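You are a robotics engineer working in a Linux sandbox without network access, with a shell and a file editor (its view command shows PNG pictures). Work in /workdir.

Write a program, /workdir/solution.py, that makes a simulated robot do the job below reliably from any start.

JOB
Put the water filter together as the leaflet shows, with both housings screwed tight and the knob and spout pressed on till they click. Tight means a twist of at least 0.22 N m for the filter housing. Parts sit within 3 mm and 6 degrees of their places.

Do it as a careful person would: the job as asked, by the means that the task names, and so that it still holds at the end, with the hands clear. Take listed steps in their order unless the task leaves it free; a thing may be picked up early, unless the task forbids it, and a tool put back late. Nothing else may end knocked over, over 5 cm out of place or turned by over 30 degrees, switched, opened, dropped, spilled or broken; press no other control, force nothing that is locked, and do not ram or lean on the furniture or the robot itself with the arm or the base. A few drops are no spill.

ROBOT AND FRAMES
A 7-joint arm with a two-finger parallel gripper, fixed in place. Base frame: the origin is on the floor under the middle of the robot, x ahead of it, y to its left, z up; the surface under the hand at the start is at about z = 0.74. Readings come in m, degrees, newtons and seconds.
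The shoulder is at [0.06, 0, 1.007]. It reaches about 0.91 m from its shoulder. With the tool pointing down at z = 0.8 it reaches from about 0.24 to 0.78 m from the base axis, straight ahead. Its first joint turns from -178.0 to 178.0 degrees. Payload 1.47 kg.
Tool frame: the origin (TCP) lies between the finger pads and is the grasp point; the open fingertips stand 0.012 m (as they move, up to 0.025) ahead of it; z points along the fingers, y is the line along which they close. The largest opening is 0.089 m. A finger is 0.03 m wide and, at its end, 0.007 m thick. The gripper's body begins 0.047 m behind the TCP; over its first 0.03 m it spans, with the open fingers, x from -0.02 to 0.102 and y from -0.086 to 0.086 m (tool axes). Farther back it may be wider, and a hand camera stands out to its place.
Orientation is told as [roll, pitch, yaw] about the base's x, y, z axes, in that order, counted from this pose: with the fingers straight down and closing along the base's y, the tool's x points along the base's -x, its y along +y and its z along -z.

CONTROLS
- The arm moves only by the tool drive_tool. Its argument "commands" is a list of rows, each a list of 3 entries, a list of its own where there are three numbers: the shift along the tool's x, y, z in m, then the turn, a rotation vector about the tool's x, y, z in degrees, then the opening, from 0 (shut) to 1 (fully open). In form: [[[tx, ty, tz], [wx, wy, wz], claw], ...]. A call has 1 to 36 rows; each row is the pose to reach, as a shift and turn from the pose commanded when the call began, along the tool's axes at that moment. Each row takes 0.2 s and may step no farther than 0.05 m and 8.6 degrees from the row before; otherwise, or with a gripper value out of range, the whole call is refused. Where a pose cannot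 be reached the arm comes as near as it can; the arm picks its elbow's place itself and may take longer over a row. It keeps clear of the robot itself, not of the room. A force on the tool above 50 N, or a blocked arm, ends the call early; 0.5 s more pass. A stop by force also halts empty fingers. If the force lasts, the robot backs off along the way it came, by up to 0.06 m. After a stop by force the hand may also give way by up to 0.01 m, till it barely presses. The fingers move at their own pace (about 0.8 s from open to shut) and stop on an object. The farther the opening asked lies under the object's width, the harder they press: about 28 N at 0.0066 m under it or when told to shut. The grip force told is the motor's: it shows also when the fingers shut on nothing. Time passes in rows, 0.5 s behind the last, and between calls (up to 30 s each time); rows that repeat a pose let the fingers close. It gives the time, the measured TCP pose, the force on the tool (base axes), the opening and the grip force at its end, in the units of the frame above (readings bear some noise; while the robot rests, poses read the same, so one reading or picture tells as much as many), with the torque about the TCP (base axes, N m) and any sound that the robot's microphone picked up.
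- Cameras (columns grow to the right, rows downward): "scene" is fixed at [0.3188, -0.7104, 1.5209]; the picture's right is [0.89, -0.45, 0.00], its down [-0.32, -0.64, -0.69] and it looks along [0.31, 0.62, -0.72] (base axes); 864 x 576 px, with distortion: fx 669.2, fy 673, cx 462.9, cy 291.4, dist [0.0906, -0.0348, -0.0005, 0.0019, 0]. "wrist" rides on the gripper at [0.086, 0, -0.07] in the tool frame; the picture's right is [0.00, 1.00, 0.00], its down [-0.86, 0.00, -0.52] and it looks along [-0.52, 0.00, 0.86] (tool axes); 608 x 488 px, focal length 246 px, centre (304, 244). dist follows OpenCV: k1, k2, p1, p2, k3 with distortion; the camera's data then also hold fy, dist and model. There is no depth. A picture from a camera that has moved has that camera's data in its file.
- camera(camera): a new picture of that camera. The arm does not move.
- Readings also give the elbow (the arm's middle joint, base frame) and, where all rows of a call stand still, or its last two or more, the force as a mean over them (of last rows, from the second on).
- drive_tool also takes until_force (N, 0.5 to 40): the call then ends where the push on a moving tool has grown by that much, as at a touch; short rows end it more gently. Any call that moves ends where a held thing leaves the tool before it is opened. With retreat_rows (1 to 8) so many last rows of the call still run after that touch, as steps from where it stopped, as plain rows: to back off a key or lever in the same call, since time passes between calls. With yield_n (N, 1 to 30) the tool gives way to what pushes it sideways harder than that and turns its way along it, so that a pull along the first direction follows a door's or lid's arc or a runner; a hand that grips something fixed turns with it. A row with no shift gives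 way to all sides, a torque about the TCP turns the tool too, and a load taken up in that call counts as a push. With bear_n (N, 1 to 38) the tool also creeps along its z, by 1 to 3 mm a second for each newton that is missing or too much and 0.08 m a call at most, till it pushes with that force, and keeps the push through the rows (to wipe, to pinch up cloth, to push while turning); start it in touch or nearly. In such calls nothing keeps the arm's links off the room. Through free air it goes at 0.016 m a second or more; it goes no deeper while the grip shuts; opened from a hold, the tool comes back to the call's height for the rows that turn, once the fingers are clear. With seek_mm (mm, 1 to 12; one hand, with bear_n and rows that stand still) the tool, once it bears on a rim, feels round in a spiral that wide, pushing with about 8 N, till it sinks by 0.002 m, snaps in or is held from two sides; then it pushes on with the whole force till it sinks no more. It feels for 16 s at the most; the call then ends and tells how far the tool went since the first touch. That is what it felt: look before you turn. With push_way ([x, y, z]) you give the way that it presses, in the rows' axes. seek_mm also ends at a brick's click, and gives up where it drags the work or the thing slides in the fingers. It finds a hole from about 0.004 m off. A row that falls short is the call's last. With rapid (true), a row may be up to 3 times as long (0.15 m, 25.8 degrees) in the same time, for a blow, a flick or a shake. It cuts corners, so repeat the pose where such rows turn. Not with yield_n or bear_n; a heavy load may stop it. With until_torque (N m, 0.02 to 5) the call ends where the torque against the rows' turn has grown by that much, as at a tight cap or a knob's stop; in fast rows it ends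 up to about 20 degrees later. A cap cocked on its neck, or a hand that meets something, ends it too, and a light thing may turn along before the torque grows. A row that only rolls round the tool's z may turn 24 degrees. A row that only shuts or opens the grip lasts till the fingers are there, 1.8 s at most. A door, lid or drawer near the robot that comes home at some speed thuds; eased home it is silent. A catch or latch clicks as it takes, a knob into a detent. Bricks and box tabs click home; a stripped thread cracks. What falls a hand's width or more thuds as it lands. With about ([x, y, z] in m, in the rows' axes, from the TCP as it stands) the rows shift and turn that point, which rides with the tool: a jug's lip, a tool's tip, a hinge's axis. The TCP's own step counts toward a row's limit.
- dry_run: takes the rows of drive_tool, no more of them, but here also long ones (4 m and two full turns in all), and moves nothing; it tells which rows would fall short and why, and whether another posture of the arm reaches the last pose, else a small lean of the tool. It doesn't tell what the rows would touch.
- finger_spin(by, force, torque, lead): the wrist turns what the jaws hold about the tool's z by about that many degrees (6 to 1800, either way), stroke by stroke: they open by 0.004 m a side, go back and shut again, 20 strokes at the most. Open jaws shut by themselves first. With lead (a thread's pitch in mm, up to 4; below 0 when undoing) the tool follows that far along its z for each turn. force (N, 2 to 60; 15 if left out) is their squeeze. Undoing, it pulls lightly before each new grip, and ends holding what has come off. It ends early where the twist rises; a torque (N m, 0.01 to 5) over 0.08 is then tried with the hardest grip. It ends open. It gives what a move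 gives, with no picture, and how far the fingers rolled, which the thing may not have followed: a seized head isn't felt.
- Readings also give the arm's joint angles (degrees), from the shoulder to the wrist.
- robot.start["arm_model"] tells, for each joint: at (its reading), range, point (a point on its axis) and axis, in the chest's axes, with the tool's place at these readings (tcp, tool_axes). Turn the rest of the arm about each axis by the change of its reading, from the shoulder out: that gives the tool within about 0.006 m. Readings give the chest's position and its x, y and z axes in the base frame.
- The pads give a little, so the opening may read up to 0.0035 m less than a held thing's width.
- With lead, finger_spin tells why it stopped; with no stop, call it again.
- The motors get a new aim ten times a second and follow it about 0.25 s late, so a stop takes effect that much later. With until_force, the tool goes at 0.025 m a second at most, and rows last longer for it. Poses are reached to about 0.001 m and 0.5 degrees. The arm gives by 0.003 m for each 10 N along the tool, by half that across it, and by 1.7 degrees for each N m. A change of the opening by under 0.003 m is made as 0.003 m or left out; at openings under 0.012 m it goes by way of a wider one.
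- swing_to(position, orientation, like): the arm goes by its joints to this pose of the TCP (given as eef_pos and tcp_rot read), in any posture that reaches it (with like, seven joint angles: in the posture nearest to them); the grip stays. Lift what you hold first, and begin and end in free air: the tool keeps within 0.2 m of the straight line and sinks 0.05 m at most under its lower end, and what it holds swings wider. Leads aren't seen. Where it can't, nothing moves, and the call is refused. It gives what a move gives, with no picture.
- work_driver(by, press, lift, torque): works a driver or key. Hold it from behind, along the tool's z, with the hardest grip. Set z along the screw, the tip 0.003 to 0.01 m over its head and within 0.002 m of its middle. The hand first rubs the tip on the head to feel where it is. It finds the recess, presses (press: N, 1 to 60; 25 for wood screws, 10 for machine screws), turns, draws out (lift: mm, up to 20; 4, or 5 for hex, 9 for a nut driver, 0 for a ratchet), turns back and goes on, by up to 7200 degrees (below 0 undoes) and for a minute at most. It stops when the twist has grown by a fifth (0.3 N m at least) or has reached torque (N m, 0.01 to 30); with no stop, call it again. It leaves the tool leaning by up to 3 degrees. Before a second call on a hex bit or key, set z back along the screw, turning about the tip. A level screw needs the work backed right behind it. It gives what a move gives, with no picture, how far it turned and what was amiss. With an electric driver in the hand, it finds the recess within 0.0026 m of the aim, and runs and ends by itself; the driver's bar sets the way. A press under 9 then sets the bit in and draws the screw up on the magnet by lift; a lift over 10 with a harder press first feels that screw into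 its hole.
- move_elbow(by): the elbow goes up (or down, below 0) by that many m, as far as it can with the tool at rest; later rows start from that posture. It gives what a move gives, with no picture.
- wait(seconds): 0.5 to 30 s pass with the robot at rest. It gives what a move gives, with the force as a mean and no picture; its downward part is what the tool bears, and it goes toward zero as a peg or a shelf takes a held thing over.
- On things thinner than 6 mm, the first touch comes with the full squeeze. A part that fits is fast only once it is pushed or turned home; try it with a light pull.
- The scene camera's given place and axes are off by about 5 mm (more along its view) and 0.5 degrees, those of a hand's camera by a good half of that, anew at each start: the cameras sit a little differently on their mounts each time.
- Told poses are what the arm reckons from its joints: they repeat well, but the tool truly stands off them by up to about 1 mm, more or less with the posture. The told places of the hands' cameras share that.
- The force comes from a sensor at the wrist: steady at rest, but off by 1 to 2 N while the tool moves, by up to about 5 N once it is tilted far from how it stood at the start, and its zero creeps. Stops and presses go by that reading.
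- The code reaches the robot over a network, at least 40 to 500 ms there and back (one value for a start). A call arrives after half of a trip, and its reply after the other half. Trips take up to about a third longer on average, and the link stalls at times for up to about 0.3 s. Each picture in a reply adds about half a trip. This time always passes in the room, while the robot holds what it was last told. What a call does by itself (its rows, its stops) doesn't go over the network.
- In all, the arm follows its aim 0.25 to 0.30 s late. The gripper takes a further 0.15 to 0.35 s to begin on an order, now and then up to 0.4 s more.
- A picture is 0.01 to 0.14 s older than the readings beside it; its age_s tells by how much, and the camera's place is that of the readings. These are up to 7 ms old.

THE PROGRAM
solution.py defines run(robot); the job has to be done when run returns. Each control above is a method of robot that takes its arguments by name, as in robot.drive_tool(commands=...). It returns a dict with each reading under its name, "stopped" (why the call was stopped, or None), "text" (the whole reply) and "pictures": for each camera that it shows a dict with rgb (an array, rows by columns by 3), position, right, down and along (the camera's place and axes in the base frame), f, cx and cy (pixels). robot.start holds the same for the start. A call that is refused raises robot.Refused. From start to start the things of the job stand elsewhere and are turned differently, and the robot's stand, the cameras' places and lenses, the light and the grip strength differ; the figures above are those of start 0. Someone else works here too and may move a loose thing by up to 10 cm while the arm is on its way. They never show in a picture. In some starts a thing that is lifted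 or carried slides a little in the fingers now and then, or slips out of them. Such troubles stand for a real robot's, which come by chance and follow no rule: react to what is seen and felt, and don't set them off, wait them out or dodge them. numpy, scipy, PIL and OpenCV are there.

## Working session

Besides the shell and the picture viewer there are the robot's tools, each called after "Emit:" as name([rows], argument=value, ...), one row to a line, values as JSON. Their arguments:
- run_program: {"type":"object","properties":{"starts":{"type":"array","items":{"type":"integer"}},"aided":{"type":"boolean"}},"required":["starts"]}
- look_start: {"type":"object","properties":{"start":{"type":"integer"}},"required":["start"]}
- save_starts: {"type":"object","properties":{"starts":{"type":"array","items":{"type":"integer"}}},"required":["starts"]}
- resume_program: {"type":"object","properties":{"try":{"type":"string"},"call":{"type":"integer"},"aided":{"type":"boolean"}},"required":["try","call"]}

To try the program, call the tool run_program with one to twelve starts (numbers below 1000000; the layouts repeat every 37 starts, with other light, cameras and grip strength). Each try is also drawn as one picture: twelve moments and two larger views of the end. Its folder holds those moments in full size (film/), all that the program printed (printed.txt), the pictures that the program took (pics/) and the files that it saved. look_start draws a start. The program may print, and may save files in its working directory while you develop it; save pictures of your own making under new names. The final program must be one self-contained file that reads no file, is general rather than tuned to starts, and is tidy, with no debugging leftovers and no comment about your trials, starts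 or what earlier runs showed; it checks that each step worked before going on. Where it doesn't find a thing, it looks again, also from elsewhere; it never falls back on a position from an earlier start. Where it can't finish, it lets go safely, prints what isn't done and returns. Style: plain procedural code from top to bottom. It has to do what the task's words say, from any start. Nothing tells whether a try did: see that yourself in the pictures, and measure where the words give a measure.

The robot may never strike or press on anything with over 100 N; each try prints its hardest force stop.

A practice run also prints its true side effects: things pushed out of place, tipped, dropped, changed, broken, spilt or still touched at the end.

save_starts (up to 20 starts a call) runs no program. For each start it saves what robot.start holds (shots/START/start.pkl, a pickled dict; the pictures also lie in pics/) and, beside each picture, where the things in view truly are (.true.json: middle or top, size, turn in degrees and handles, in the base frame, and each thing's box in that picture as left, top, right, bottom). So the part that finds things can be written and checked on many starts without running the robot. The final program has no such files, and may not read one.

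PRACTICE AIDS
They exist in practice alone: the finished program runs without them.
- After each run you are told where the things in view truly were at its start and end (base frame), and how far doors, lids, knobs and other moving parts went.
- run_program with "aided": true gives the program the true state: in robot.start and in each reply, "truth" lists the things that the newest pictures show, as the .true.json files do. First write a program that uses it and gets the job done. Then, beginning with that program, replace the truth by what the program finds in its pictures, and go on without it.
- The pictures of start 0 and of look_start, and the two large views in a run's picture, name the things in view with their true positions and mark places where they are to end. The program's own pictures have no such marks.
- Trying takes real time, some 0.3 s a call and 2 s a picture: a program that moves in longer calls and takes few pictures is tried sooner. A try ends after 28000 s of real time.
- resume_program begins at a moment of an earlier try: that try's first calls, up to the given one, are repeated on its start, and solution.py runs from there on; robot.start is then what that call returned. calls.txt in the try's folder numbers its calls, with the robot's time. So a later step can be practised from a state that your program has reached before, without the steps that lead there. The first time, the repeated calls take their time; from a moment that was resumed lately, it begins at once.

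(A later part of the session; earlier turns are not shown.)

View /workdir/runs/075_start219/film.png

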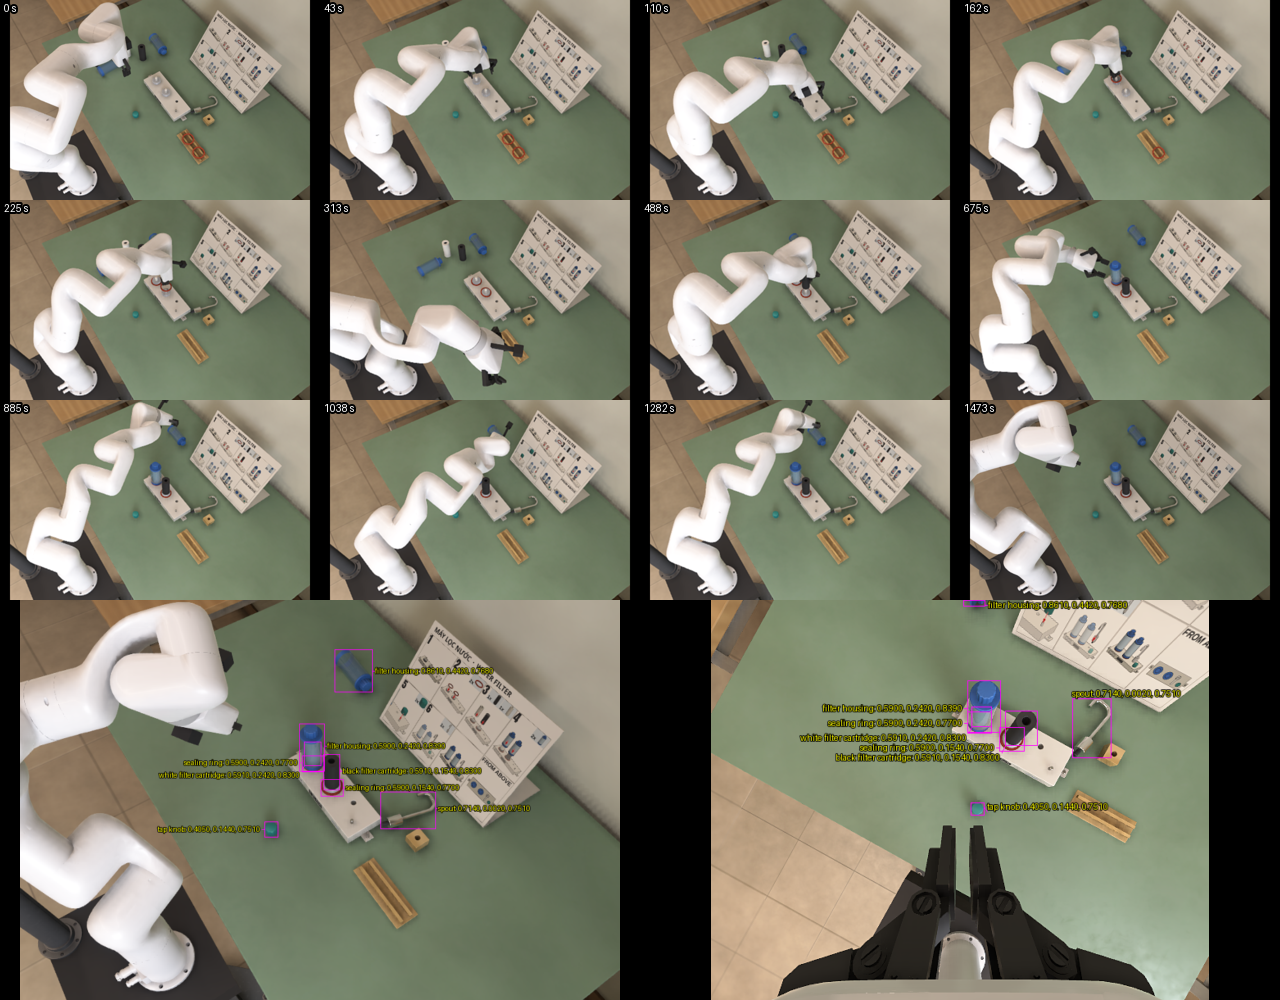

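View /workdir/runs/075_start223/film.png

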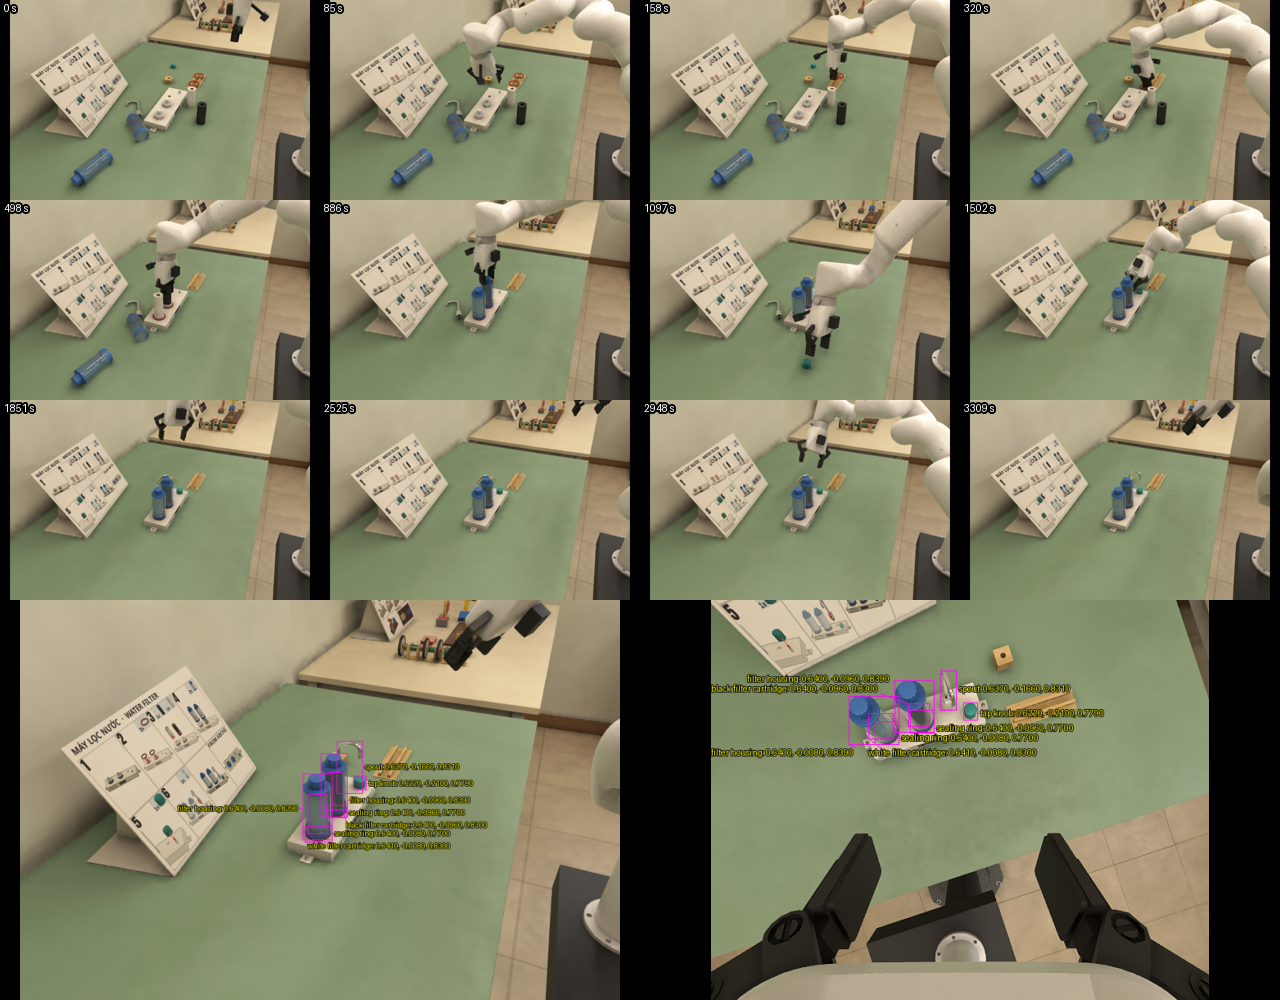

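```bash
cd /workdir; cat dev/src/g_plan.py
```

```text
# ---------------------------------------------------------------- choosing grips

GRIP_ZONES = {"white cartridge": [(19, 0, 95)], "black cartridge": [(19, 0, 95)], "knob": [(15, 0, 21.5)],
              "housing": [(28, 0, 112), (16.2, 115, 134)], "spout": [(14, 16, 50), (4.3, 52, 127)]}
PAD_POINTS = np.array([(0, 16), (0, 7), (9, 7), (-9, 7), (0, 3.5)]) * MM
STAND_OFF = 0.06


def grips_of(kind):
    """The ways to hold a part, in groups of (width, opening, tool poses in the part's frame, costs).

    A ring is pinched by its wall, from above or else with the corners of the leaning fingers.
    Other parts are held across their axis, with the tool leaning in any way.
    """
    if kind == "ring":
        pinch = shift(0, 0.0224, fingertip(0.011) + 0.003) @ frame(TOOL_DOWN) @ turn(Z, [0, 180])
        lean, flip = (grid.ravel() for grid in np.meshgrid([-60, -45, -30, 30, 45, 60], [0, 180]))
        nip = (shift(0, 0.0252, 0.003) @ turn(Y, lean) @ frame(TOOL_DOWN)
               @ shift(0.015 * np.sign(lean), 0, -fingertip(0.006)) @ turn(Z, flip))
        return [(0.011, 0.022, pinch, np.zeros(len(pinch))), (0.006, 0.022, nip, np.full(len(nip), 5.0))]
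    groups = []
    for radius, low, high in np.multiply(GRIP_ZONES[kind], MM):
        tip = fingertip(2 * radius)
        spin, height, lean, pad, flip = (grid.ravel() for grid in np.meshgrid(
            np.arange(0, 360, 15) if kind == "spout" else [0],
            np.linspace(low + 0.008 - 0.004 * (kind == "knob"), high - 0.006, int((high - low) / 0.016) + 2),
            np.arange(0, 181, 10), range(len(PAD_POINTS)), [0, 180]))
        aside, depth = PAD_POINTS[pad].T
        grips = (turn(Z, spin) @ shift(z=height) @ turn(Y, lean) @ frame(TOOL_DOWN)
                 @ shift(-aside, 0, depth - tip) @ turn(Z, flip))
        axis = carry(inv(grips), np.arange(low, high, MM)[:, None] * UP)
        contact = ((np.abs(axis[..., 0]) < 0.014) & (np.abs(axis[..., 2] - tip + 0.017) < 0.016)).sum(1)
        cost = ramp(-contact, -26, -8) ** 2 + 0.15 * (depth < 0.01) + 15 * np.abs(aside)
        cost += 40 * (height - (0.04 if kind == "spout" else MIDDLE[kind][2])) ** 2
        usable = (contact >= 9) & ((depth > 0.005) | (kind == "knob"))
        groups += [(2 * radius, 2 * radius + margin, grips[usable], cost[usable] + extra)
                   for margin, extra in ((0.016, 0.0), (0.007, 0.8))]
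    return groups


def look_alikes(kind):
    """The turns after which a part is just as it was."""
    spins = turn(Z, [0] if kind == "spout" else np.arange(0, 360, 10))
    if kind.endswith("cartridge"):
        return np.concatenate([spins, spins @ end_over_end(kind)])
    return spins


def rate(tools, width, opening, solids, rise):
    """The cost of gripping or letting go at each tool pose, which is reached from behind or from above."""
    shut = hand_balls(width)
    spheres = np.vstack([hand_balls(opening), shut[shut[:, 2] > fingertip(width) - 0.006]])
    spheres[:, 3] += 0.0045 * (spheres[:, 3] > 0.009)
    cost = awkwardness(tools)
    gaps = np.where(np.isfinite(cost), 0.014, 0.0)
    stations = [(0, back) for back in np.linspace(0, STAND_OFF, 4)] + [(up, 0) for up in np.linspace(0, rise, 4)[1:]]
    for up, back in stations:
        alive = gaps > 0.0015
        if alive.any():
            poses = shift(z=up) @ tools[alive] @ shift(z=-back)
            gap = clearance(spheres, poses, solids, 0.014) * (spare_reach(poses) > 0.004)
            gaps[alive] = np.minimum(gaps[alive], gap)
    return np.where(gaps > 0.0015, cost + 1.2 * ramp(-gaps, -0.014, 0) ** 3, np.inf)


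def fits_round(kind, grips, width, opening):
    """Whether the hand can come to these grips and shut there without striking the part itself."""
    fine = np.ones(len(grips), bool)
    for gape, back, needed in [(width, 0, -0.001)] + [(opening, back, 0.002) for back in (0, 0.015, 0.03)]:
        spheres = hand_balls(gape)
        points = carry(grips[fine] @ shift(z=-back), spheres[:, :3])
        fine[fine] = (distance(SHAPES[kind], points, 0.022) - spheres[:, 3]).min(-1) > needed
    return fine


def pinned(name):
    """The things that lie on a part, so that it cannot be lifted."""
    points = carry(shift(z=np.arange(0.004, 0.04, 0.003)), points_of(name))
    return [other for other in loose(name)
            if (distance(solids_of(other), points) - BALLS[KIND[name]][:, 3]).min() < -0.0018]


def best_places(aim, grips, width, opening, solids):
    """The cost of putting a part down at each of the aim's poses with each grip."""
    tools = aim["poses"][:, None] @ grips
    return rate(tools, width, opening, solids, aim["rise"]) + aim["costs"][:, None]


def place_posture(aim, tool, solids):
    return posture_for([shift(z=aim["rise"]) @ tool, tool, tool @ shift(z=-STAND_OFF)], solids)


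def plan_pick(name, aim, solids):
    """The best way to pick a part up so that it can be put down at the aim, or None."""
    kind = KIND[name]
    poses = THINGS[name] @ look_alikes(kind)
    options = []
    for width, opening, grips, costs in [group for group in grips_of(kind) if group[0] > aim["narrowest"]]:
        outlook = (awkwardness(aim["poses"][:, None] @ grips) + aim["costs"][:, None]).min(0)
        grips, costs, outlook = (values[np.isfinite(outlook)] for values in (grips, costs, outlook))
        picks = rate(poses[:, None] @ grips, width, opening, solids, 0.04) + costs
        usable = np.flatnonzero(np.isfinite(picks).any(0))
        usable = usable[fits_round(kind, grips[usable], width, opening)]
        for index in usable:
            options.append((picks[:, index].min() + outlook[index], width, opening, grips[index], picks[:, index]))
    best = dict(cost=np.inf)
    for least, width, opening, grip, picks in sorted(options, key=lambda option: option[0])[:400]:
        if least >= best["cost"]:
            break
        places = best_places(aim, grip[None], width, opening, solids)[:, 0]
        goals = (i for i in np.argsort(places)[:6] if picks.min() + places[i] < best["cost"])
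        goal = next((i for i in goals if place_posture(aim, aim["poses"][i] @ grip, solids) is not None), None)
        for index in np.argsort(picks)[:6 if goal is not None else 0]:
            tool = poses[index] @ grip
            if picks[index] + places[goal] < best["cost"]:
                joints = posture_for([tool @ shift(z=-STAND_OFF), tool, shift(z=0.04) @ tool], solids)
                if joints is not None and find_route(joints):
                    best = dict(cost=picks[index] + places[goal], width=width, opening=opening,
                                grip=grip, tool=tool, joints=joints)
    return best if "tool" in best else None


def first_plan(name, aims, *ignored):
    """The way to pick a part up for the first of the aims for which there is one, or None."""
    for aim in aims:
        plan = plan_pick(name, aim, obstacles(name, *ignored))
        if plan:
            return plan
    return None


def loose(*but):
    return [name for name in THINGS if KIND[name] not in LEVEL and name not in {*but} | STATE["fitted"]]


def in_the_way(name, aims):
    """The loose parts without which a part could be gripped."""
    gaps = {other: distance(solids_of(other), points_of(name), 0.15).min() for other in loose(name)}
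    near = [other for other in sorted(gaps, key=gaps.get) if gaps[other] < 0.14][:4]
    if not near or not first_plan(name, aims, *near):
        return []
    return [other for other in near if first_plan(name, aims, other)] or near


def hemmed_in(*but):
    """The loose parts that the hand could not get at once both housings stand on the base."""
    solids = obstacles(*loose())
    for boss in (OUTER_BOSS, INNER_BOSS):
        solids += place(SHAPES["housing"], seat_pose(boss, 3.5))
    near = [name for name in loose(*but) if norm(middle_of(name) - seat_pose(INNER_BOSS, 0)[:3, 3]) < 0.35]
    return [name for name in near if KIND[name] in ("housing", "knob", "spout") and name not in STATE["lost"]
            and not any(plan_pick(name, aim, solids) for aim in spare_aims(name, middle_of(name)))]


def plan_shoves(name, solids, count=20000):
    """Straight paths of the shut hand that push a part a little way and clear of the solids, and their costs."""
    points, middle, hand = points_of(name), middle_of(name), hand_balls(0)
    ways = rotation(Z, RANDOM.uniform(0, 2 * np.pi, count))[:, :, 0]
    spots = RANDOM.choice(points, count) - ways * RANDOM.uniform(0.01, 0.04, (count, 1))
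    spots[:, 2] -= 0.003
    tools = (frame(place=spots) @ turn(Z, heading(middle - SHOULDER) + RANDOM.uniform(-80, 80, count))
             @ turn(Y, RANDOM.choice([20, 0, 0, -20, -40, -55, -70], count))
             @ turn(Z, RANDOM.choice([0, 90, 180, 270], count))
             @ frame(TOOL_DOWN) @ shift(z=-fingertip(0)))
    tools[:, 2, 3] += np.maximum(0.0025 - clearance(hand[-8:], tools, []), 0)
    slides = frame(place=ways[:, None] * np.linspace(0, 0.075, 6)[:, None])
    paths, ends = slides @ tools[:, None], middle + 0.06 * ways
    costs = 15 * spots[:, 2] + 40 * np.abs(np.cross(middle - spots, ways)[:, 2]) - 30 * distance(solids, ends)
    costs += 15 * np.abs(norm((ends - SHOULDER)[:, :2], axis=1) - 0.5)
    good = np.flatnonzero(np.isfinite(awkwardness(paths).max(1)) & (on_table(ends) > 0.06))
    for back in (0, 0.02):
        good = good[clearance(hand, tools[good] @ shift(z=-back), obstacles()) > 0.002]
    good = good[clearance(hand, paths[good, 1], solids_of(name)) < 0]
    good = good[clearance(hand, paths[good], solids).min(1) > 0.002]
    gaps = clearance(BALLS[KIND[name]], slides[good] @ THINGS[name], solids)
    good = good[gaps.min(1) > gaps[:, 0] - 0.002]
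    return paths[good], costs[good]


def plan_place(aims):
    """The first of the aims where the held part can be put down, as (aim, pose of the part, joint angles)."""
    grip, solids = inv(STATE["held"][1]), obstacles()
    for aim in [aim for aim in aims if STATE["grip"][0] > aim["narrowest"]]:
        costs = best_places(aim, grip[None], *STATE["grip"], solids)[:, 0]
        costs += 0.1 * norm(aim["poses"][:, :3, :3] @ grip[:3, :3] - tool_now()[:3, :3], axis=(1, 2))
        for index in np.argsort(costs)[:np.isfinite(costs).sum()]:
            joints = place_posture(aim, aim["poses"][index] @ grip, solids)
            if joints is not None and find_route(joints):
                return aim, aim["poses"][index], joints
    raise Setback("no place for the held part")


def spare_aims(name, near):
    """Aims on a free spot of the table, from which the part is easy to take anew: upright first, then lying."""
    kind = KIND[name]
    reach, azimuth = (grid.ravel() for grid in np.meshgrid(np.arange(0.4, 0.63, 0.02), np.arange(-70, 71, 2.0)))
    spots = carry(shift(*SHOULDER[:2], STATE["table"]) @ turn(Z, azimuth) @ shift(reach), np.zeros(3))
    room = distance(obstacles(name), spots + 0.01 * UP, 0.2)
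    cost = 3 * ramp(-room, -0.17, -0.03) + 4 * ramp(-on_table(spots), -0.14, -0.02) + norm(spots - near, axis=1)
    spot = spots[np.argmin(cost + 3 * np.abs(reach - 0.5))]
    aims = []
    for pose in rest_poses(kind)[:1 if kind == "spout" else 2]:
        upright = pose[2, 2] > 0.5
        sides = pose @ turn(Z, [0] if upright else [0, 180] if kind == "spout" else [90, 270])
        poses = (shift(*spot) @ turn(Z, np.arange(0, 360, 15))[:, None] @ sides).reshape(-1, 4, 4)
        costs = 0.5 + 0.5 * poses[:, :3, 2] @ unit((spot - SHOULDER) * [1, 1, 0])
        aims.append(dict(poses=shift(z=0.008) @ poses, costs=costs, sink=0.008, rise=0.035, leeway=np.inf, narrowest=0))
    return aims
```

```bash
cd /workdir; cat dev/src/h_handle.py; cat dev/src/e_motion.py
```

```text
# ---------------------------------------------------------------- picking up and putting down

HOVER = 0.04


def spiral(radius, count):
    """Points spread evenly over a disc, from its middle outwards."""
    steps = np.arange(count)
    spokes = rotation(Z, 2.4 * steps + RANDOM.uniform(0, 2 * np.pi))[:, :2, 0]
    return spokes * radius * (steps[:, None] / (count - 1)) ** 0.55


def still_holding():
    return opening_now() > max(STATE["grip"][0] - 0.005, 0.003)


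def pick(robot, name, plan):
    """Takes a part with the planned grip, after a last look at it, and lifts it."""
    kind, noted = KIND[name], THINGS[name]
    jaws(robot, plan["opening"])
    travel(robot, plan["joints"])
    view = look(robot)
    pose, met = fit(name, [view], noted, (1, 1, 0.1, 0.1, 0.1, 0.5), windows=(5, 3, 2, 2))
    score, shown = agreement(name, [view], [evidence(name, view, 1)], pose)
    there = (met > 0.55 or met > 0.25 and score > 0.15) and gap_between(pose, noted, MIDDLE[kind])[0] < 3
    if shown > 0.3 and not there and norm(middle_of(name) - STATE["doubted"]) > 0.004:
        STATE["doubted"] = middle_of(name)
        raise Setback(f"the {name} is no longer where it was")
    tool = pose @ inv(noted) @ plan["tool"] if there and met > 0.4 else plan["tool"]
    STATE["misses"] += 1
    move(robot, tool @ shift(z=0.005 - STAND_OFF))
    if feel(robot, tool, 5, 0.005, dwell=2):
        move(robot, STATE["aim"] @ shift(z=-0.002), dwell=1)
        if norm(tool_now()[:3, 3] - tool[:3, 3]) > 0.005:
            raise Setback(f"the hand met something on its way to the {name}")
    elif kind == "ring":
        touched = feel(robot, shift(*-0.0055 * noted[:3, 2]) @ tool, 3, 0.0005, dwell=2)
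        move(robot, shift(*(0.0012 if touched else 0.003) * noted[:3, 2]) @ STATE["aim"], dwell=1)
    in_hand = inv(tool_now()) @ tool @ inv(plan["grip"])
    STATE["grip"] = (plan["width"], plan["opening"])
    if abs(jaws(robot, 0) - plan["width"]) > 0.005:
        raise Setback(f"the fingers missed the {name}")
    STATE["held"] = (name, shift(z=in_hand[2, 3] - inv(plan["grip"])[2, 3]) @ inv(plan["grip"]))
    del THINGS[name]
    gripping = STATE["aim"]
    if feel(robot, shift(z=0.04) @ gripping, 12, 0.005) or kind == "ring" and check_hold(robot) < 0.65:
        feel(robot, gripping, 15, 0.005, dwell=1)
        let_go(robot, plan["opening"])
        raise Setback(f"the {name} does not come up with the fingers")
    STATE.update(fast=False, turns=0, misses=0)


def check_hold(robot):
    """Notes how the held part sits in the fingers, where it may have slid; gives how well the picture agrees."""
    name, in_hand = STATE["held"]
    view = look(robot, 0.5)
    if not still_holding():
        raise Setback(f"the {name} has left the fingers")
    tool = view["tool"]
    slack, margin = ((3, 1, 2, 4, 4, 3), 0) if KIND[name] == "ring" else ((4, 0.2, 4, 0.1, 0.1, 0.1), 0.08)
    best = fit(name, [view], tool @ in_hand, (0.3, 0.2, 0.3, 0.1, 0.1, 0.1), tool[:3, :3], windows=(2, 2))[1] + margin
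    starts = [(0, 0), *0.006 * rotation(Z, np.arange(6) * np.pi / 3)[:, :2, 0]]
    if KIND[name].endswith(("cartridge", "housing")):
        starts += [-unit(tool[2, [X, Z]]) * sag for sag in np.arange(0.013, 0.05, 0.007)]
    for x, z in starts:
        pose, met = fit(name, [view], tool @ shift(x, 0, z) @ in_hand, slack, tool[:3, :3], windows=(4, 3, 2, 2))
        score = met - 0.008 * min(gap_between(pose, tool @ in_hand)[0], 10)
        if score > max(best, 0.25):
            STATE["held"], best = (name, inv(tool) @ pose), score
    return best


def lower(robot, aim, tool):
    """Lowers the held part by feel, trying to each side where it rests on a rim; tells whether it went in.

    A hard touch would tip the spout in the fingers, so it is pushed only once its foot is in the hole.
    """
    kind, bottom = KIND[STATE["held"][0]], shift(z=-aim["sink"]) @ tool
    move(robot, shift(z=aim["rise"] - 0.004) @ tool, 0.005, dwell=1)
    for x, y in spiral(0.0058, 72) if kind == "spout" else spiral(0.0044, 30):
        height, goal = STATE["aim"][2, 3] - bottom[2, 3], shift(x, y, -0.007) @ bottom
        move(robot, shift(x, y, height) @ bottom)
        if height < 0.035 or not feel(robot, shift(x, y, 0.025) @ bottom, 4, 0.005):
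            if kind == "spout":
                feel(robot, goal, 3, 0.0007, dwell=2)
            if kind != "spout" or tool_now()[2, 3] - bottom[2, 3] < 0.012:
                feel(robot, goal, 4 if kind == "ring" else 8.5, 0.0013, dwell=2)
        if tool_now()[2, 3] - bottom[2, 3] < aim["leeway"]:
            return True
        move(robot, shift(z=0.004) @ STATE["aim"], dwell=1)
        rest(robot)
    move(robot, shift(z=aim["rise"]) @ tool, 0.01)
    return False


def let_go(robot, opening, back=STAND_OFF):
    """Opens the fingers and draws the hand back."""
    if STATE["held"]:
        name, in_hand = STATE["held"]
        THINGS[name], STATE["held"] = tool_now() @ in_hand, None
    jaws(robot, opening)
    move(robot, STATE["aim"] @ shift(z=-back), 0.01)


def put_down(robot, aims):
    """Carries the held part to the first of the aims that its grip allows, and leaves it there."""
    name = STATE["held"][0]
    check_hold(robot)
    for _ in range(6):
        aim, pose, joints = plan_place(aims)
        travel(robot, joints)
        check_hold(robot)
        tool = pose @ inv(STATE["held"][1])
        if max(gap_between(shift(z=aim["rise"]) @ tool, tool_now())) < 4:
            if lower(robot, aim, tool):
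                return let_go(robot, 0.016 if KIND[name] == "ring" else STATE["grip"][1])
            print(f"the {name} does not go in, and is taken anew")
            aims = aims[1:]
    raise Setback(f"the {name} does not stay put in the fingers")


def hover(robot, name, paths, opening, costs=0.0):
    """Goes to just behind the start of the handiest of some paths of the tool at a part, and gives that path."""
    jaws(robot, opening)
    room = np.minimum(clearance(hand_balls(opening), paths[:, 0], obstacles(name, "base")),
                      clearance(hand_balls(opening), paths, obstacles(name, "base", *loose())).min(1))
    costs = np.where(room > 0.002, costs + awkwardness(paths).mean(1) + ramp(-room, -0.015, 0), np.inf)
    for path in paths[np.argsort(costs)[:np.isfinite(costs).sum()]]:
        joints = posture_for([path[0] @ shift(z=-HOVER), *path[::4], path[-1]], obstacles())
        if joints is not None and find_route(joints):
            travel(robot, joints)
            rest(robot)
            return path
    raise Setback(f"no way to the {name}")


def press(robot, name, tools, point):
    """Presses on a point of a part with the shut fingertips, towards its foot, harder and harder till it clicks."""
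    tool = hover(robot, name, tools[:, None], 0)[0]
    move(robot, shift(z=0.008) @ tool, 0.01, dwell=1)
    idle = rest(robot)
    if not feel(robot, shift(z=-0.008) @ tool, 3, 0.001, dwell=2):
        raise Setback(f"the fingertips missed the {name}")
    way = unit(point - THINGS[name][:3, 3])
    for force in (8, 12, 16, 20, 24, 28, 32, 36, 40, 43, 46, 47):
        if not STATE["fast"]:
            push(robot, force * way, point, idle)
    for force in (10, 2):
        push(robot, force * way, point, idle)
    move(robot, shift(z=HOVER) @ tool, 0.005)


def shove(robot, name):
    """Pushes a part that cannot be gripped towards free room, if need be along with the loose parts round it."""
    STATE["misses"] = 0
    paths, costs = plan_shoves(name, obstacles(name))
    if not len(paths):
        paths, costs = plan_shoves(name, obstacles(*loose()))
    path = hover(robot, name, paths, 0, costs)
    if feel(robot, path[0], 5, 0.004, dwell=2):
        raise Setback(f"the hand met something beside the {name}")
    if feel(robot, path[-1], 8, 0.004):
        move(robot, shift(*0.05 * (path[0] - path[-1])[:3, 3]) @ STATE["aim"])
    feel(robot, STATE["aim"] @ shift(z=-HOVER), 10, 0.005)


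def note_fall():
    """Notes that the held part has slipped out: it counts as lost, and as lying right below the hand."""
    name, in_hand = STATE["held"]
    points = carry(tool_now() @ in_hand, BALLS[KIND[name]][:, :3])
    fall = (points[:, 2] - BALLS[KIND[name]][:, 3] - support(name, points)).min()
    THINGS[name], STATE["held"] = shift(z=-fall) @ tool_now() @ in_hand, None
    STATE["lost"].add(name)


def withdraw(robot):
    """After a setback: lets go of what is not safely held, and takes the hand into free air."""
    rest(robot)
    if STATE["held"] and not still_holding():
        note_fall()
    if not STATE["held"] and STATE["claw"] == 0:
        jaws(robot, opening_now() + 0.008)
    tool, spheres, solids = tool_now(), load(), obstacles()
    if clearance(spheres, tool, solids) < 0.02 or not find_route(easy_posture(joints_now())):
        inward = 0.03 * unit(SHOULDER - tool[:3, 3])
        ways = [shift(z=0.05) @ tool, tool @ shift(z=-0.05), shift(z=0.035) @ tool @ shift(z=-0.035),
                shift(*inward + 0.03 * UP) @ tool]
        room = [sum(clearance(spheres, tool + (way - tool) * share, solids) for share in (0.2, 0.5, 1))
                - (spare_reach(way) < 0) for way in ways]
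        feel(robot, ways[np.argmax(room)], 15, 0.005)


# ---------------------------------------------------------------- moving

class Setback(Exception):
    """A step did not go as planned and has to be begun anew."""


def note(reply):
    STATE["reading"] = reply
    STATE["fast"] |= any(sound in str(reply.get("heard")) for sound in ("snap", "click"))
    return reply


def tool_now():
    reading = STATE["reading"]
    axes = Rotation.from_euler("xyz", reading["tcp_rot"], degrees=True).as_matrix() @ TOOL_DOWN
    return frame(axes, reading["eef_pos"])


def joints_now():
    return np.radians(STATE["reading"]["joint angles"])


def opening_now():
    return max(STATE["reading"]["width"], 0.0)


def load():
    """The spheres of the hand and of what it holds, in the tool's frame."""
    spheres = hand_balls(opening_now())
    if STATE["held"]:
        name, in_hand = STATE["held"]
        part = BALLS[KIND[name]]
        spheres = np.vstack([spheres, np.c_[carry(in_hand, part[:, :3]), part[:, 3]]])
    return spheres


def awkwardness(tools):
    """A cost for tool poses, infinite where they are out of reach."""
    tilt = angle_between(tools[..., :3, 2], -UP)
    outward = unit((tools[..., :3, 3] - SHOULDER) * [1, 1, 0])
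    spare = spare_reach(tools)
    cost = 0.4 * (tilt / 60) ** 2 + 0.6 * ramp(tilt, 65, 95) + 1.5 * tools[..., 2, 1] ** 2
    cost += 0.5 * ramp(-spare, -0.04, 0) + 1.5 * ramp(spare, 0.33, 0.45)
    cost += 0.8 * ramp(tilt, 50, 80) * ramp(spare, 0.2, 0.32)
    cost += 0.5 * np.maximum(-tools[..., 2, 0], 0) + 0.8 * np.maximum(-(tools[..., :3, 2] * outward).sum(-1), 0)
    cost += 0.05 * (1 - (tools[..., :3, 0] * outward).sum(-1)) ** 2
    return np.where((spare > 0.004) & (spare < 0.47 - 0.16 * ramp(tilt, 55, 80)) & (tilt < 95), cost, np.inf)


def arm_gap(joints, solids):
    """The least gap between the arm's links and the solids or the table; the wrist bulges to one side."""
    elbow, wrist, tool = arm_chain(joints)
    bulge = wrist + 0.05 * (tool[..., :3, :3] @ rotation(Z, -joints[..., 6]))[..., 1]
    points = [elbow + (wrist - elbow) * share for share in np.linspace(0, 1, 6)]
    points = np.stack(points + [bulge, carry(tool, [0, 0, -0.22]), carry(tool, [0, 0, -0.27])], -2)
    radii = [0.1, 0.085, 0.075, 0.07, 0.07, 0.072, 0.06, 0.048, 0.048]
    return (np.minimum(distance(solids, points, 0.15), points[..., 2] - STATE["table"]) - radii).min(-1)


def posture_for(poses, solids):
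    """Joint angles for the first of a chain of tool poses, from which the arm glides freely through the others."""
    if any(np.less(gap_between(poses[0], barred), (25, 16)).all() for barred in STATE["barred"]):
        return None
    options = [postures(pose) for pose in poses]
    if not all(len(q) for q in options):
        return None
    first = current = options[0]
    strain = first[:, 2] ** 2 + 0.3 * first[:, 4] ** 2 + 0.02 * ((first - joints_now()) ** 2).sum(1)
    strain += 3 * ramp(np.abs(first[:, 6]), 2.4, 3.0)
    for following in options:
        apart = norm(current[:, None] - following, axis=-1)
        current = following[apart.argmin(1)]
        room = arm_gap(current, solids)
        strain += np.where((apart.min(1) < 0.8) & (room > 0.012), apart.min(1) ** 2 + ramp(-room, -0.03, 0), np.inf)
    return first[np.argmin(strain)] if strain.min() < 5 else None


def fine_steps(route):
    """Joint angles all along a route, and the leg of the route that each belongs to."""
    legs = [np.linspace(a, b, int(np.abs(b - a).max() / 0.02) + 2) for a, b in zip(route, route[1:])]
    return np.vstack(legs), np.repeat(np.arange(len(legs)), [len(leg) for leg in legs])


def tight_legs(route, spheres, solids, room=(0.012, 0.028), height=0.11):
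    """The legs of a route through joint angles that lack room or height, which may be small only near its ends."""
    path, legs = fine_steps(route)
    tools = arm_chain(path)[2]
    gaps = np.minimum(clearance(spheres, tools, solids, room[1] + MM), arm_gap(path, solids) + 0.01)
    run = np.r_[0, np.cumsum(norm(np.diff(carry(tools, np.eye(3) * 0.1), axis=0), axis=-1).max(1))]
    heights = (carry(tools, spheres[:, :3])[..., 2] - spheres[:, 3]).min(1) - STATE["table"]
    tight = np.zeros(len(path), bool)
    for value, slope, leeway, (least, enough) in ((gaps, 0.12, 0.003, room), (heights, 0.35, 0.02, (height, height))):
        first, last = np.minimum(value[[0, -1]] - leeway, least)
        tight |= value < np.minimum(np.minimum(first + slope * run, last + slope * (run[-1] - run)), enough)
    return np.unique(legs[tight])


def route_is_clear(route, spheres, solids):
    return not len(tight_legs(route, spheres, solids))


def swing(robot, joints, halvings=3):
    """Takes the arm to joint angles, in two halves where it refuses to go at once."""
    tool = arm_chain(joints)[2]
    angles = Rotation.from_matrix(tool[:3, :3] @ TOOL_DOWN).as_euler("xyz", degrees=True)
    try:
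        reply = note(robot.swing_to(position=tool[:3, 3].tolist(), orientation=angles.tolist(),
                                    like=np.degrees(joints).tolist()))
    except robot.Refused as refusal:
        if not halvings:
            raise Setback(str(refusal)) from refusal
        swing(robot, (joints_now() + joints) / 2, halvings - 1)
        return swing(robot, joints, halvings - 1)
    STATE["aim"] = tool_now() if reply["stopped"] else tool
    if reply["stopped"]:
        raise Setback(reply["stopped"])


def easy_posture(joints):
    """A posture high over the table, on the side where the hand is."""
    side = heading(arm_chain(joints)[2][:3, 3] - SHOULDER)
    return np.radians([side, -25, 0, 115, 0, 55, np.degrees(joints[6]) / 2])


def ways_out(joints, spheres, solids):
    """Routes from a posture into free air, the shortest first.

    The arm rears back or lifts the hand, and may go on to the easy posture.
    """
    tool, rear, easy = arm_chain(joints)[2], np.radians([0, -1, 0, 0, 0, 0, 0]), easy_posture(joints)
    routes = [[joints, joints + degrees * rear] for degrees in (6, 14, 26)]
    for lift in (0.08, 0.17):
        options = postures(shift(z=lift) @ tool)
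        if len(options):
            lifted = options[np.argmin(norm(options - joints, axis=1))]
            routes += [[joints, lifted], [joints, lifted, lifted + 25 * rear]]
    routes = [[joints]] + [route for route in routes
                           if route[-1][1] > JOINT_RANGE[1, 0] and route_is_clear(route, spheres, solids)]
    return routes + [route + [easy] for route in routes if route_is_clear(route + [easy], spheres, solids)][:1]


def bend(route, point, wanted):
    """A route with the same ends, changed as little as need be to take a point of the tool through wanted places."""
    route = route.copy()
    for _ in range(6):
        places = carry(arm_chain(route)[2], point)
        slopes = (carry(arm_chain(route[:, None] + 1e-6 * np.eye(7))[2], point) - places[:, None]) / 1e-6
        pull = np.linalg.solve(slopes.transpose(0, 2, 1) @ slopes + 0.01 * np.eye(3), (wanted - places)[..., None])
        route[1:-1] = np.clip(route + (slopes @ pull)[..., 0], *JOINT_RANGE.T)[1:-1]
    return route


def low_route(start, goal, spheres, solids):
    """The route on which the held part would fall least far: low, round other things and away from edges."""
    name, in_hand = STATE["held"]
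    point, foot = carry(in_hand, MIDDLE[KIND[name]]), SHOULDER * [1, 1, 0]
    ends = carry(arm_chain(np.array([start, goal]))[2], point) - foot
    shares = np.r_[0, np.linspace(0, 1, 17), 1]
    azimuth, direct = (np.interp(shares, [0, 1], values) for values in (heading(ends), norm(ends[:, :2], axis=1)))
    best = (np.inf, None)
    for arc in (direct, 0.38, 0.44, 0.5, 0.56, 0.62):
        reach = direct + (arc - direct) * ramp(-np.abs(shares - 0.5), -0.5, -0.25)
        wanted = carry(turn(Z, azimuth) @ shift(reach, 0, ends[:, 2].min()), np.zeros(3)) + foot
        wanted[[0, -1], 2] = ends[:, 2]
        run = np.r_[0, np.cumsum(norm(np.diff(wanted[:, :2], axis=0), axis=1))]
        exposure = 1 + ramp(-on_table(wanted), -0.25, -0.05) + ramp(reach, 0.55, 0.7)
        route = start + shares[:, None] * (goal - start)
        for _ in range(14):
            wanted[:, 2] = (wanted[:, 2] - 1.2 * np.abs(run[:, None] - run)).max(1)
            risk = np.gradient(run) @ (exposure * (wanted[:, 2] - STATE["table"]) ** 2)
            if risk > best[0]:
                break
            route = bend(route, point, wanted)
            tight = tight_legs(route, spheres, solids, (0.035, 0.035), 0.045)
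            if not len(tight):
                best = (risk, list(route))
                break
            wanted[np.union1d(tight, tight + 1), 2] += 0.016
    return best[1]


def find_route(goal):
    """A way through free air to the joint angles goal, or None."""
    spheres, solids, start = load(), obstacles(), joints_now()
    if STATE["held"] and gap_between(*arm_chain(np.array([start, goal]))[2])[0] > 50:
        route = low_route(start, goal, spheres, solids)
        if route:
            return route
    if route_is_clear([start, goal], spheres, solids):
        return [start, goal]
    outs, ins = ways_out(start, spheres, solids), ways_out(goal, spheres, solids)
    for first, last in sorted(np.ndindex(len(outs), len(ins)), key=sum)[1:]:
        route = outs[first] + ins[last][::-1]
        if route_is_clear(route, spheres, solids):
            return route
    return None


def change_posture(robot, joints):
    """Takes the arm to other joint angles for the tool's present pose, in steps that keep the tool in its place."""
    steps = np.linspace(joints_now(), joints, int(np.abs(joints - joints_now()).max() / 0.3) + 2)
    steps = bend(steps, np.zeros(3), tool_now()[:3, 3])
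    if len(tight_legs(steps, load(), obstacles(), (0.004, 0.004), 0.0)):
        raise Setback("no room to change the arm's posture")
    for step in steps[1:]:
        swing(robot, step)


def travel(robot, goal):
    """Takes the arm to joint angles through free air; a held part is carried at a slow and even pace."""
    route, STATE["goal"] = find_route(goal), arm_chain(goal)[2]
    if route is None:
        raise Setback("no free way for the arm")
    if STATE["held"]:
        path = fine_steps(route)[0]
        tools = arm_chain(path)[2]
        effort = np.cumsum([0] + [np.divide(gap_between(a, b), (24, 6)).max() for a, b in zip(tools, tools[1:])])
        rows = path[np.searchsorted(effort, np.linspace(0, effort[-1], int(effort[-1]) + 2)[1:])]
        for part in batches(rows, 14):
            drive(robot, arm_chain(part)[2])
            if np.abs(joints_now() - part[-1]).max() > 0.15:
                change_posture(robot, part[-1])
    else:
        for a, b in zip(route, route[1:]):
            pieces = np.abs((b - a) * [1, 1.3, 1, 1.3, 1, 1, 0.4]).max() / 1.2
            for joints in np.linspace(a, b, int(pieces) + 2)[1:]:
                swing(robot, joints)


def drive(robot, poses, **options):
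    """Moves the tool through poses, one a row."""
    start = STATE["aim"]
    steps = [inv(start) @ pose for pose in poses]
    rows = [[step[:3, 3].tolist(), Rotation.from_matrix(step[:3, :3]).as_rotvec(degrees=True).tolist(), STATE["claw"]]
            for step in steps]
    reply = note(robot.drive_tool(commands=rows, **options))
    STATE["aim"] = poses[-1]
    if reply["stopped"] or any(key.startswith("out of reach") for key in reply):
        way = poses[-1][:3, 3] - start[:3, 3]
        share = (tool_now()[:3, 3] - start[:3, 3]) @ way / (way @ way + 1e-12)
        STATE["aim"] = frame(poses[-1][:3, :3], start[:3, 3] + share * way)
        if "until_force" not in options or not reply["stopped"] or "changed by" not in reply["stopped"]:
            STATE["aim"] = tool_now()
            raise Setback(reply["stopped"] or "out of reach")
    return reply


def move(robot, goal, stride=0.02, dwell=0, **options):
    """Moves the tool straight to goal and lets it settle there for dwell rows."""
    start = STATE["aim"]
    step = difference(goal, start, start[:3, 3])
    count = int(np.clip(np.ceil(max(norm(step[:3]) / stride, np.degrees(norm(step[3:])) / 6)), 1, 36 - dwell))
    shares = np.r_[np.arange(1, count + 1) / count, [1] * dwell]
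    return drive(robot, nudge(shares[:, None] * step, start[:3, 3]) @ start, **options)


def feel(robot, goal, force=4.0, stride=0.002, dwell=0):
    """Moves gently towards goal; tells whether the tool met something on the way."""
    return bool(move(robot, goal, stride, dwell, until_force=force)["stopped"])


def jaws(robot, opening):
    STATE["claw"] = min(opening / FULL_OPENING, 1.0)
    return note(robot.drive_tool(commands=[[[0, 0, 0], [0, 0, 0], STATE["claw"]]]))["width"]


def push(robot, force, point, idle):
    """One step towards bearing on point with a force, allowing for the way the arm gives.

    force is what the tool is to feel, and idle is the reading from before the touch.
    """
    reading, tool = STATE["reading"], tool_now()
    felt = np.r_[reading.get("mean force", reading["force"]), reading["moment"]] - idle
    step = compliance(joints_now()) @ (felt - np.r_[force, np.cross(point - tool[:3, 3], force)])
    return move(robot, nudge(step, STATE["aim"][:3, 3]) @ STATE["aim"], 0.003, dwell=2)


def rest(robot):
    """Lets the arm come to rest in free air; gives the force and torque that it reads there."""
    reading = note(robot.wait(seconds=0.5))
    STATE["aim"] = tool_now()
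    return np.r_[reading["force"], reading["moment"]]


# ---------------------------------------------------------------- looking

def look(robot, scale=1.0):
    rest(robot)
    return make_view(robot.camera(camera="wrist")["pictures"]["wrist"], tool_now(), opening_now(), scale)


def camera_at(target, away, azimuth, tilt, roll):
    """Tool poses from which the camera has target a little above the middle of its picture."""
    camera = (shift(*target) @ turn(Z, azimuth) @ turn(Y, tilt) @ shift(z=away)
              @ turn(Z, roll - azimuth - 90) @ turn(X, 180 - 12))
    return camera @ inv(STATE["camera"])


def overview(robot, azimuths, outward=0.565):
    """Pictures from high above the table."""
    views = []
    for azimuth in sorted(azimuths, reverse=bool(heading(tool_now()[:3, 3]) > np.mean(azimuths))):
        spot = carry(shift(*SHOULDER[:2], STATE["table"]) @ turn(Z, azimuth), [outward, 0, 0])
        joints = posture_for([camera_at(spot, 0.52, azimuth + 180, 12, azimuth)], obstacles())
        if joints is not None and find_route(joints):
            travel(robot, joints)
            views.append(look(robot))
    if not views:
        raise Setback("no way to look over the table")
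    return views


def close_views(robot, name, target, away, count, slant=22, varied=False):
    """Pictures of a thing, aimed at target, from different sides and from places where little is in the way.

    slant is the angle off the vertical that is liked best. With varied, the camera is rolled differently for each.
    """
    solids, facing = obstacles(), heading(target - SHOULDER)
    rolls = np.arange(-150, 151, 30) if varied else np.arange(-60, 61, 30)
    azimuth, tilt, roll, far = (grid.ravel() for grid in np.meshgrid(
        np.arange(0, 360, 30) + facing + RANDOM.uniform(-15, 15), [8, 22, 36, 50], rolls, [1, 1.3, 1.7]))
    tools = np.array([camera_at(target, away * f, a, t, facing + r) for a, t, r, f in zip(azimuth, tilt, roll, far)])
    usable = (spare_reach(tools) > 0.01) & (clearance(load(), tools, solids) > 0.025)
    tools, tilt, roll, far = tools[usable], tilt[usable], roll[usable], far[usable]
    eyes = (tools @ STATE["camera"])[:, :3, 3]
    cost = 1.2 * (far - 1) + ((tilt - slant) / 45) ** 2 + (0 if varied else 0.2 * (roll / 60) ** 2)
    cost += 0.5 * awkwardness(tools)
    cost -= (1 if varied else 3) * share_shown(name, tools, opening_now())
    views = []
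    for _ in range(60):
        if len(views) == count or not np.isfinite(cost).any():
            break
        best = np.argmin(cost + 0.5 * norm(tools[:, :3, 3] - tool_now()[:3, 3], axis=1))
        joints = posture_for([tools[best]], solids)
        cost[best] = np.inf
        if joints is not None and find_route(joints):
            travel(robot, joints)
            views.append(look(robot))
            cost += (1.0 if varied else 2.5) * ramp(-angle_between(eyes - target, eyes[best] - target), -50, 0) ** 1.5
            cost += varied * 1.2 * ramp(-np.abs(wrap(roll - roll[best])), -100, 0)
    return views
```

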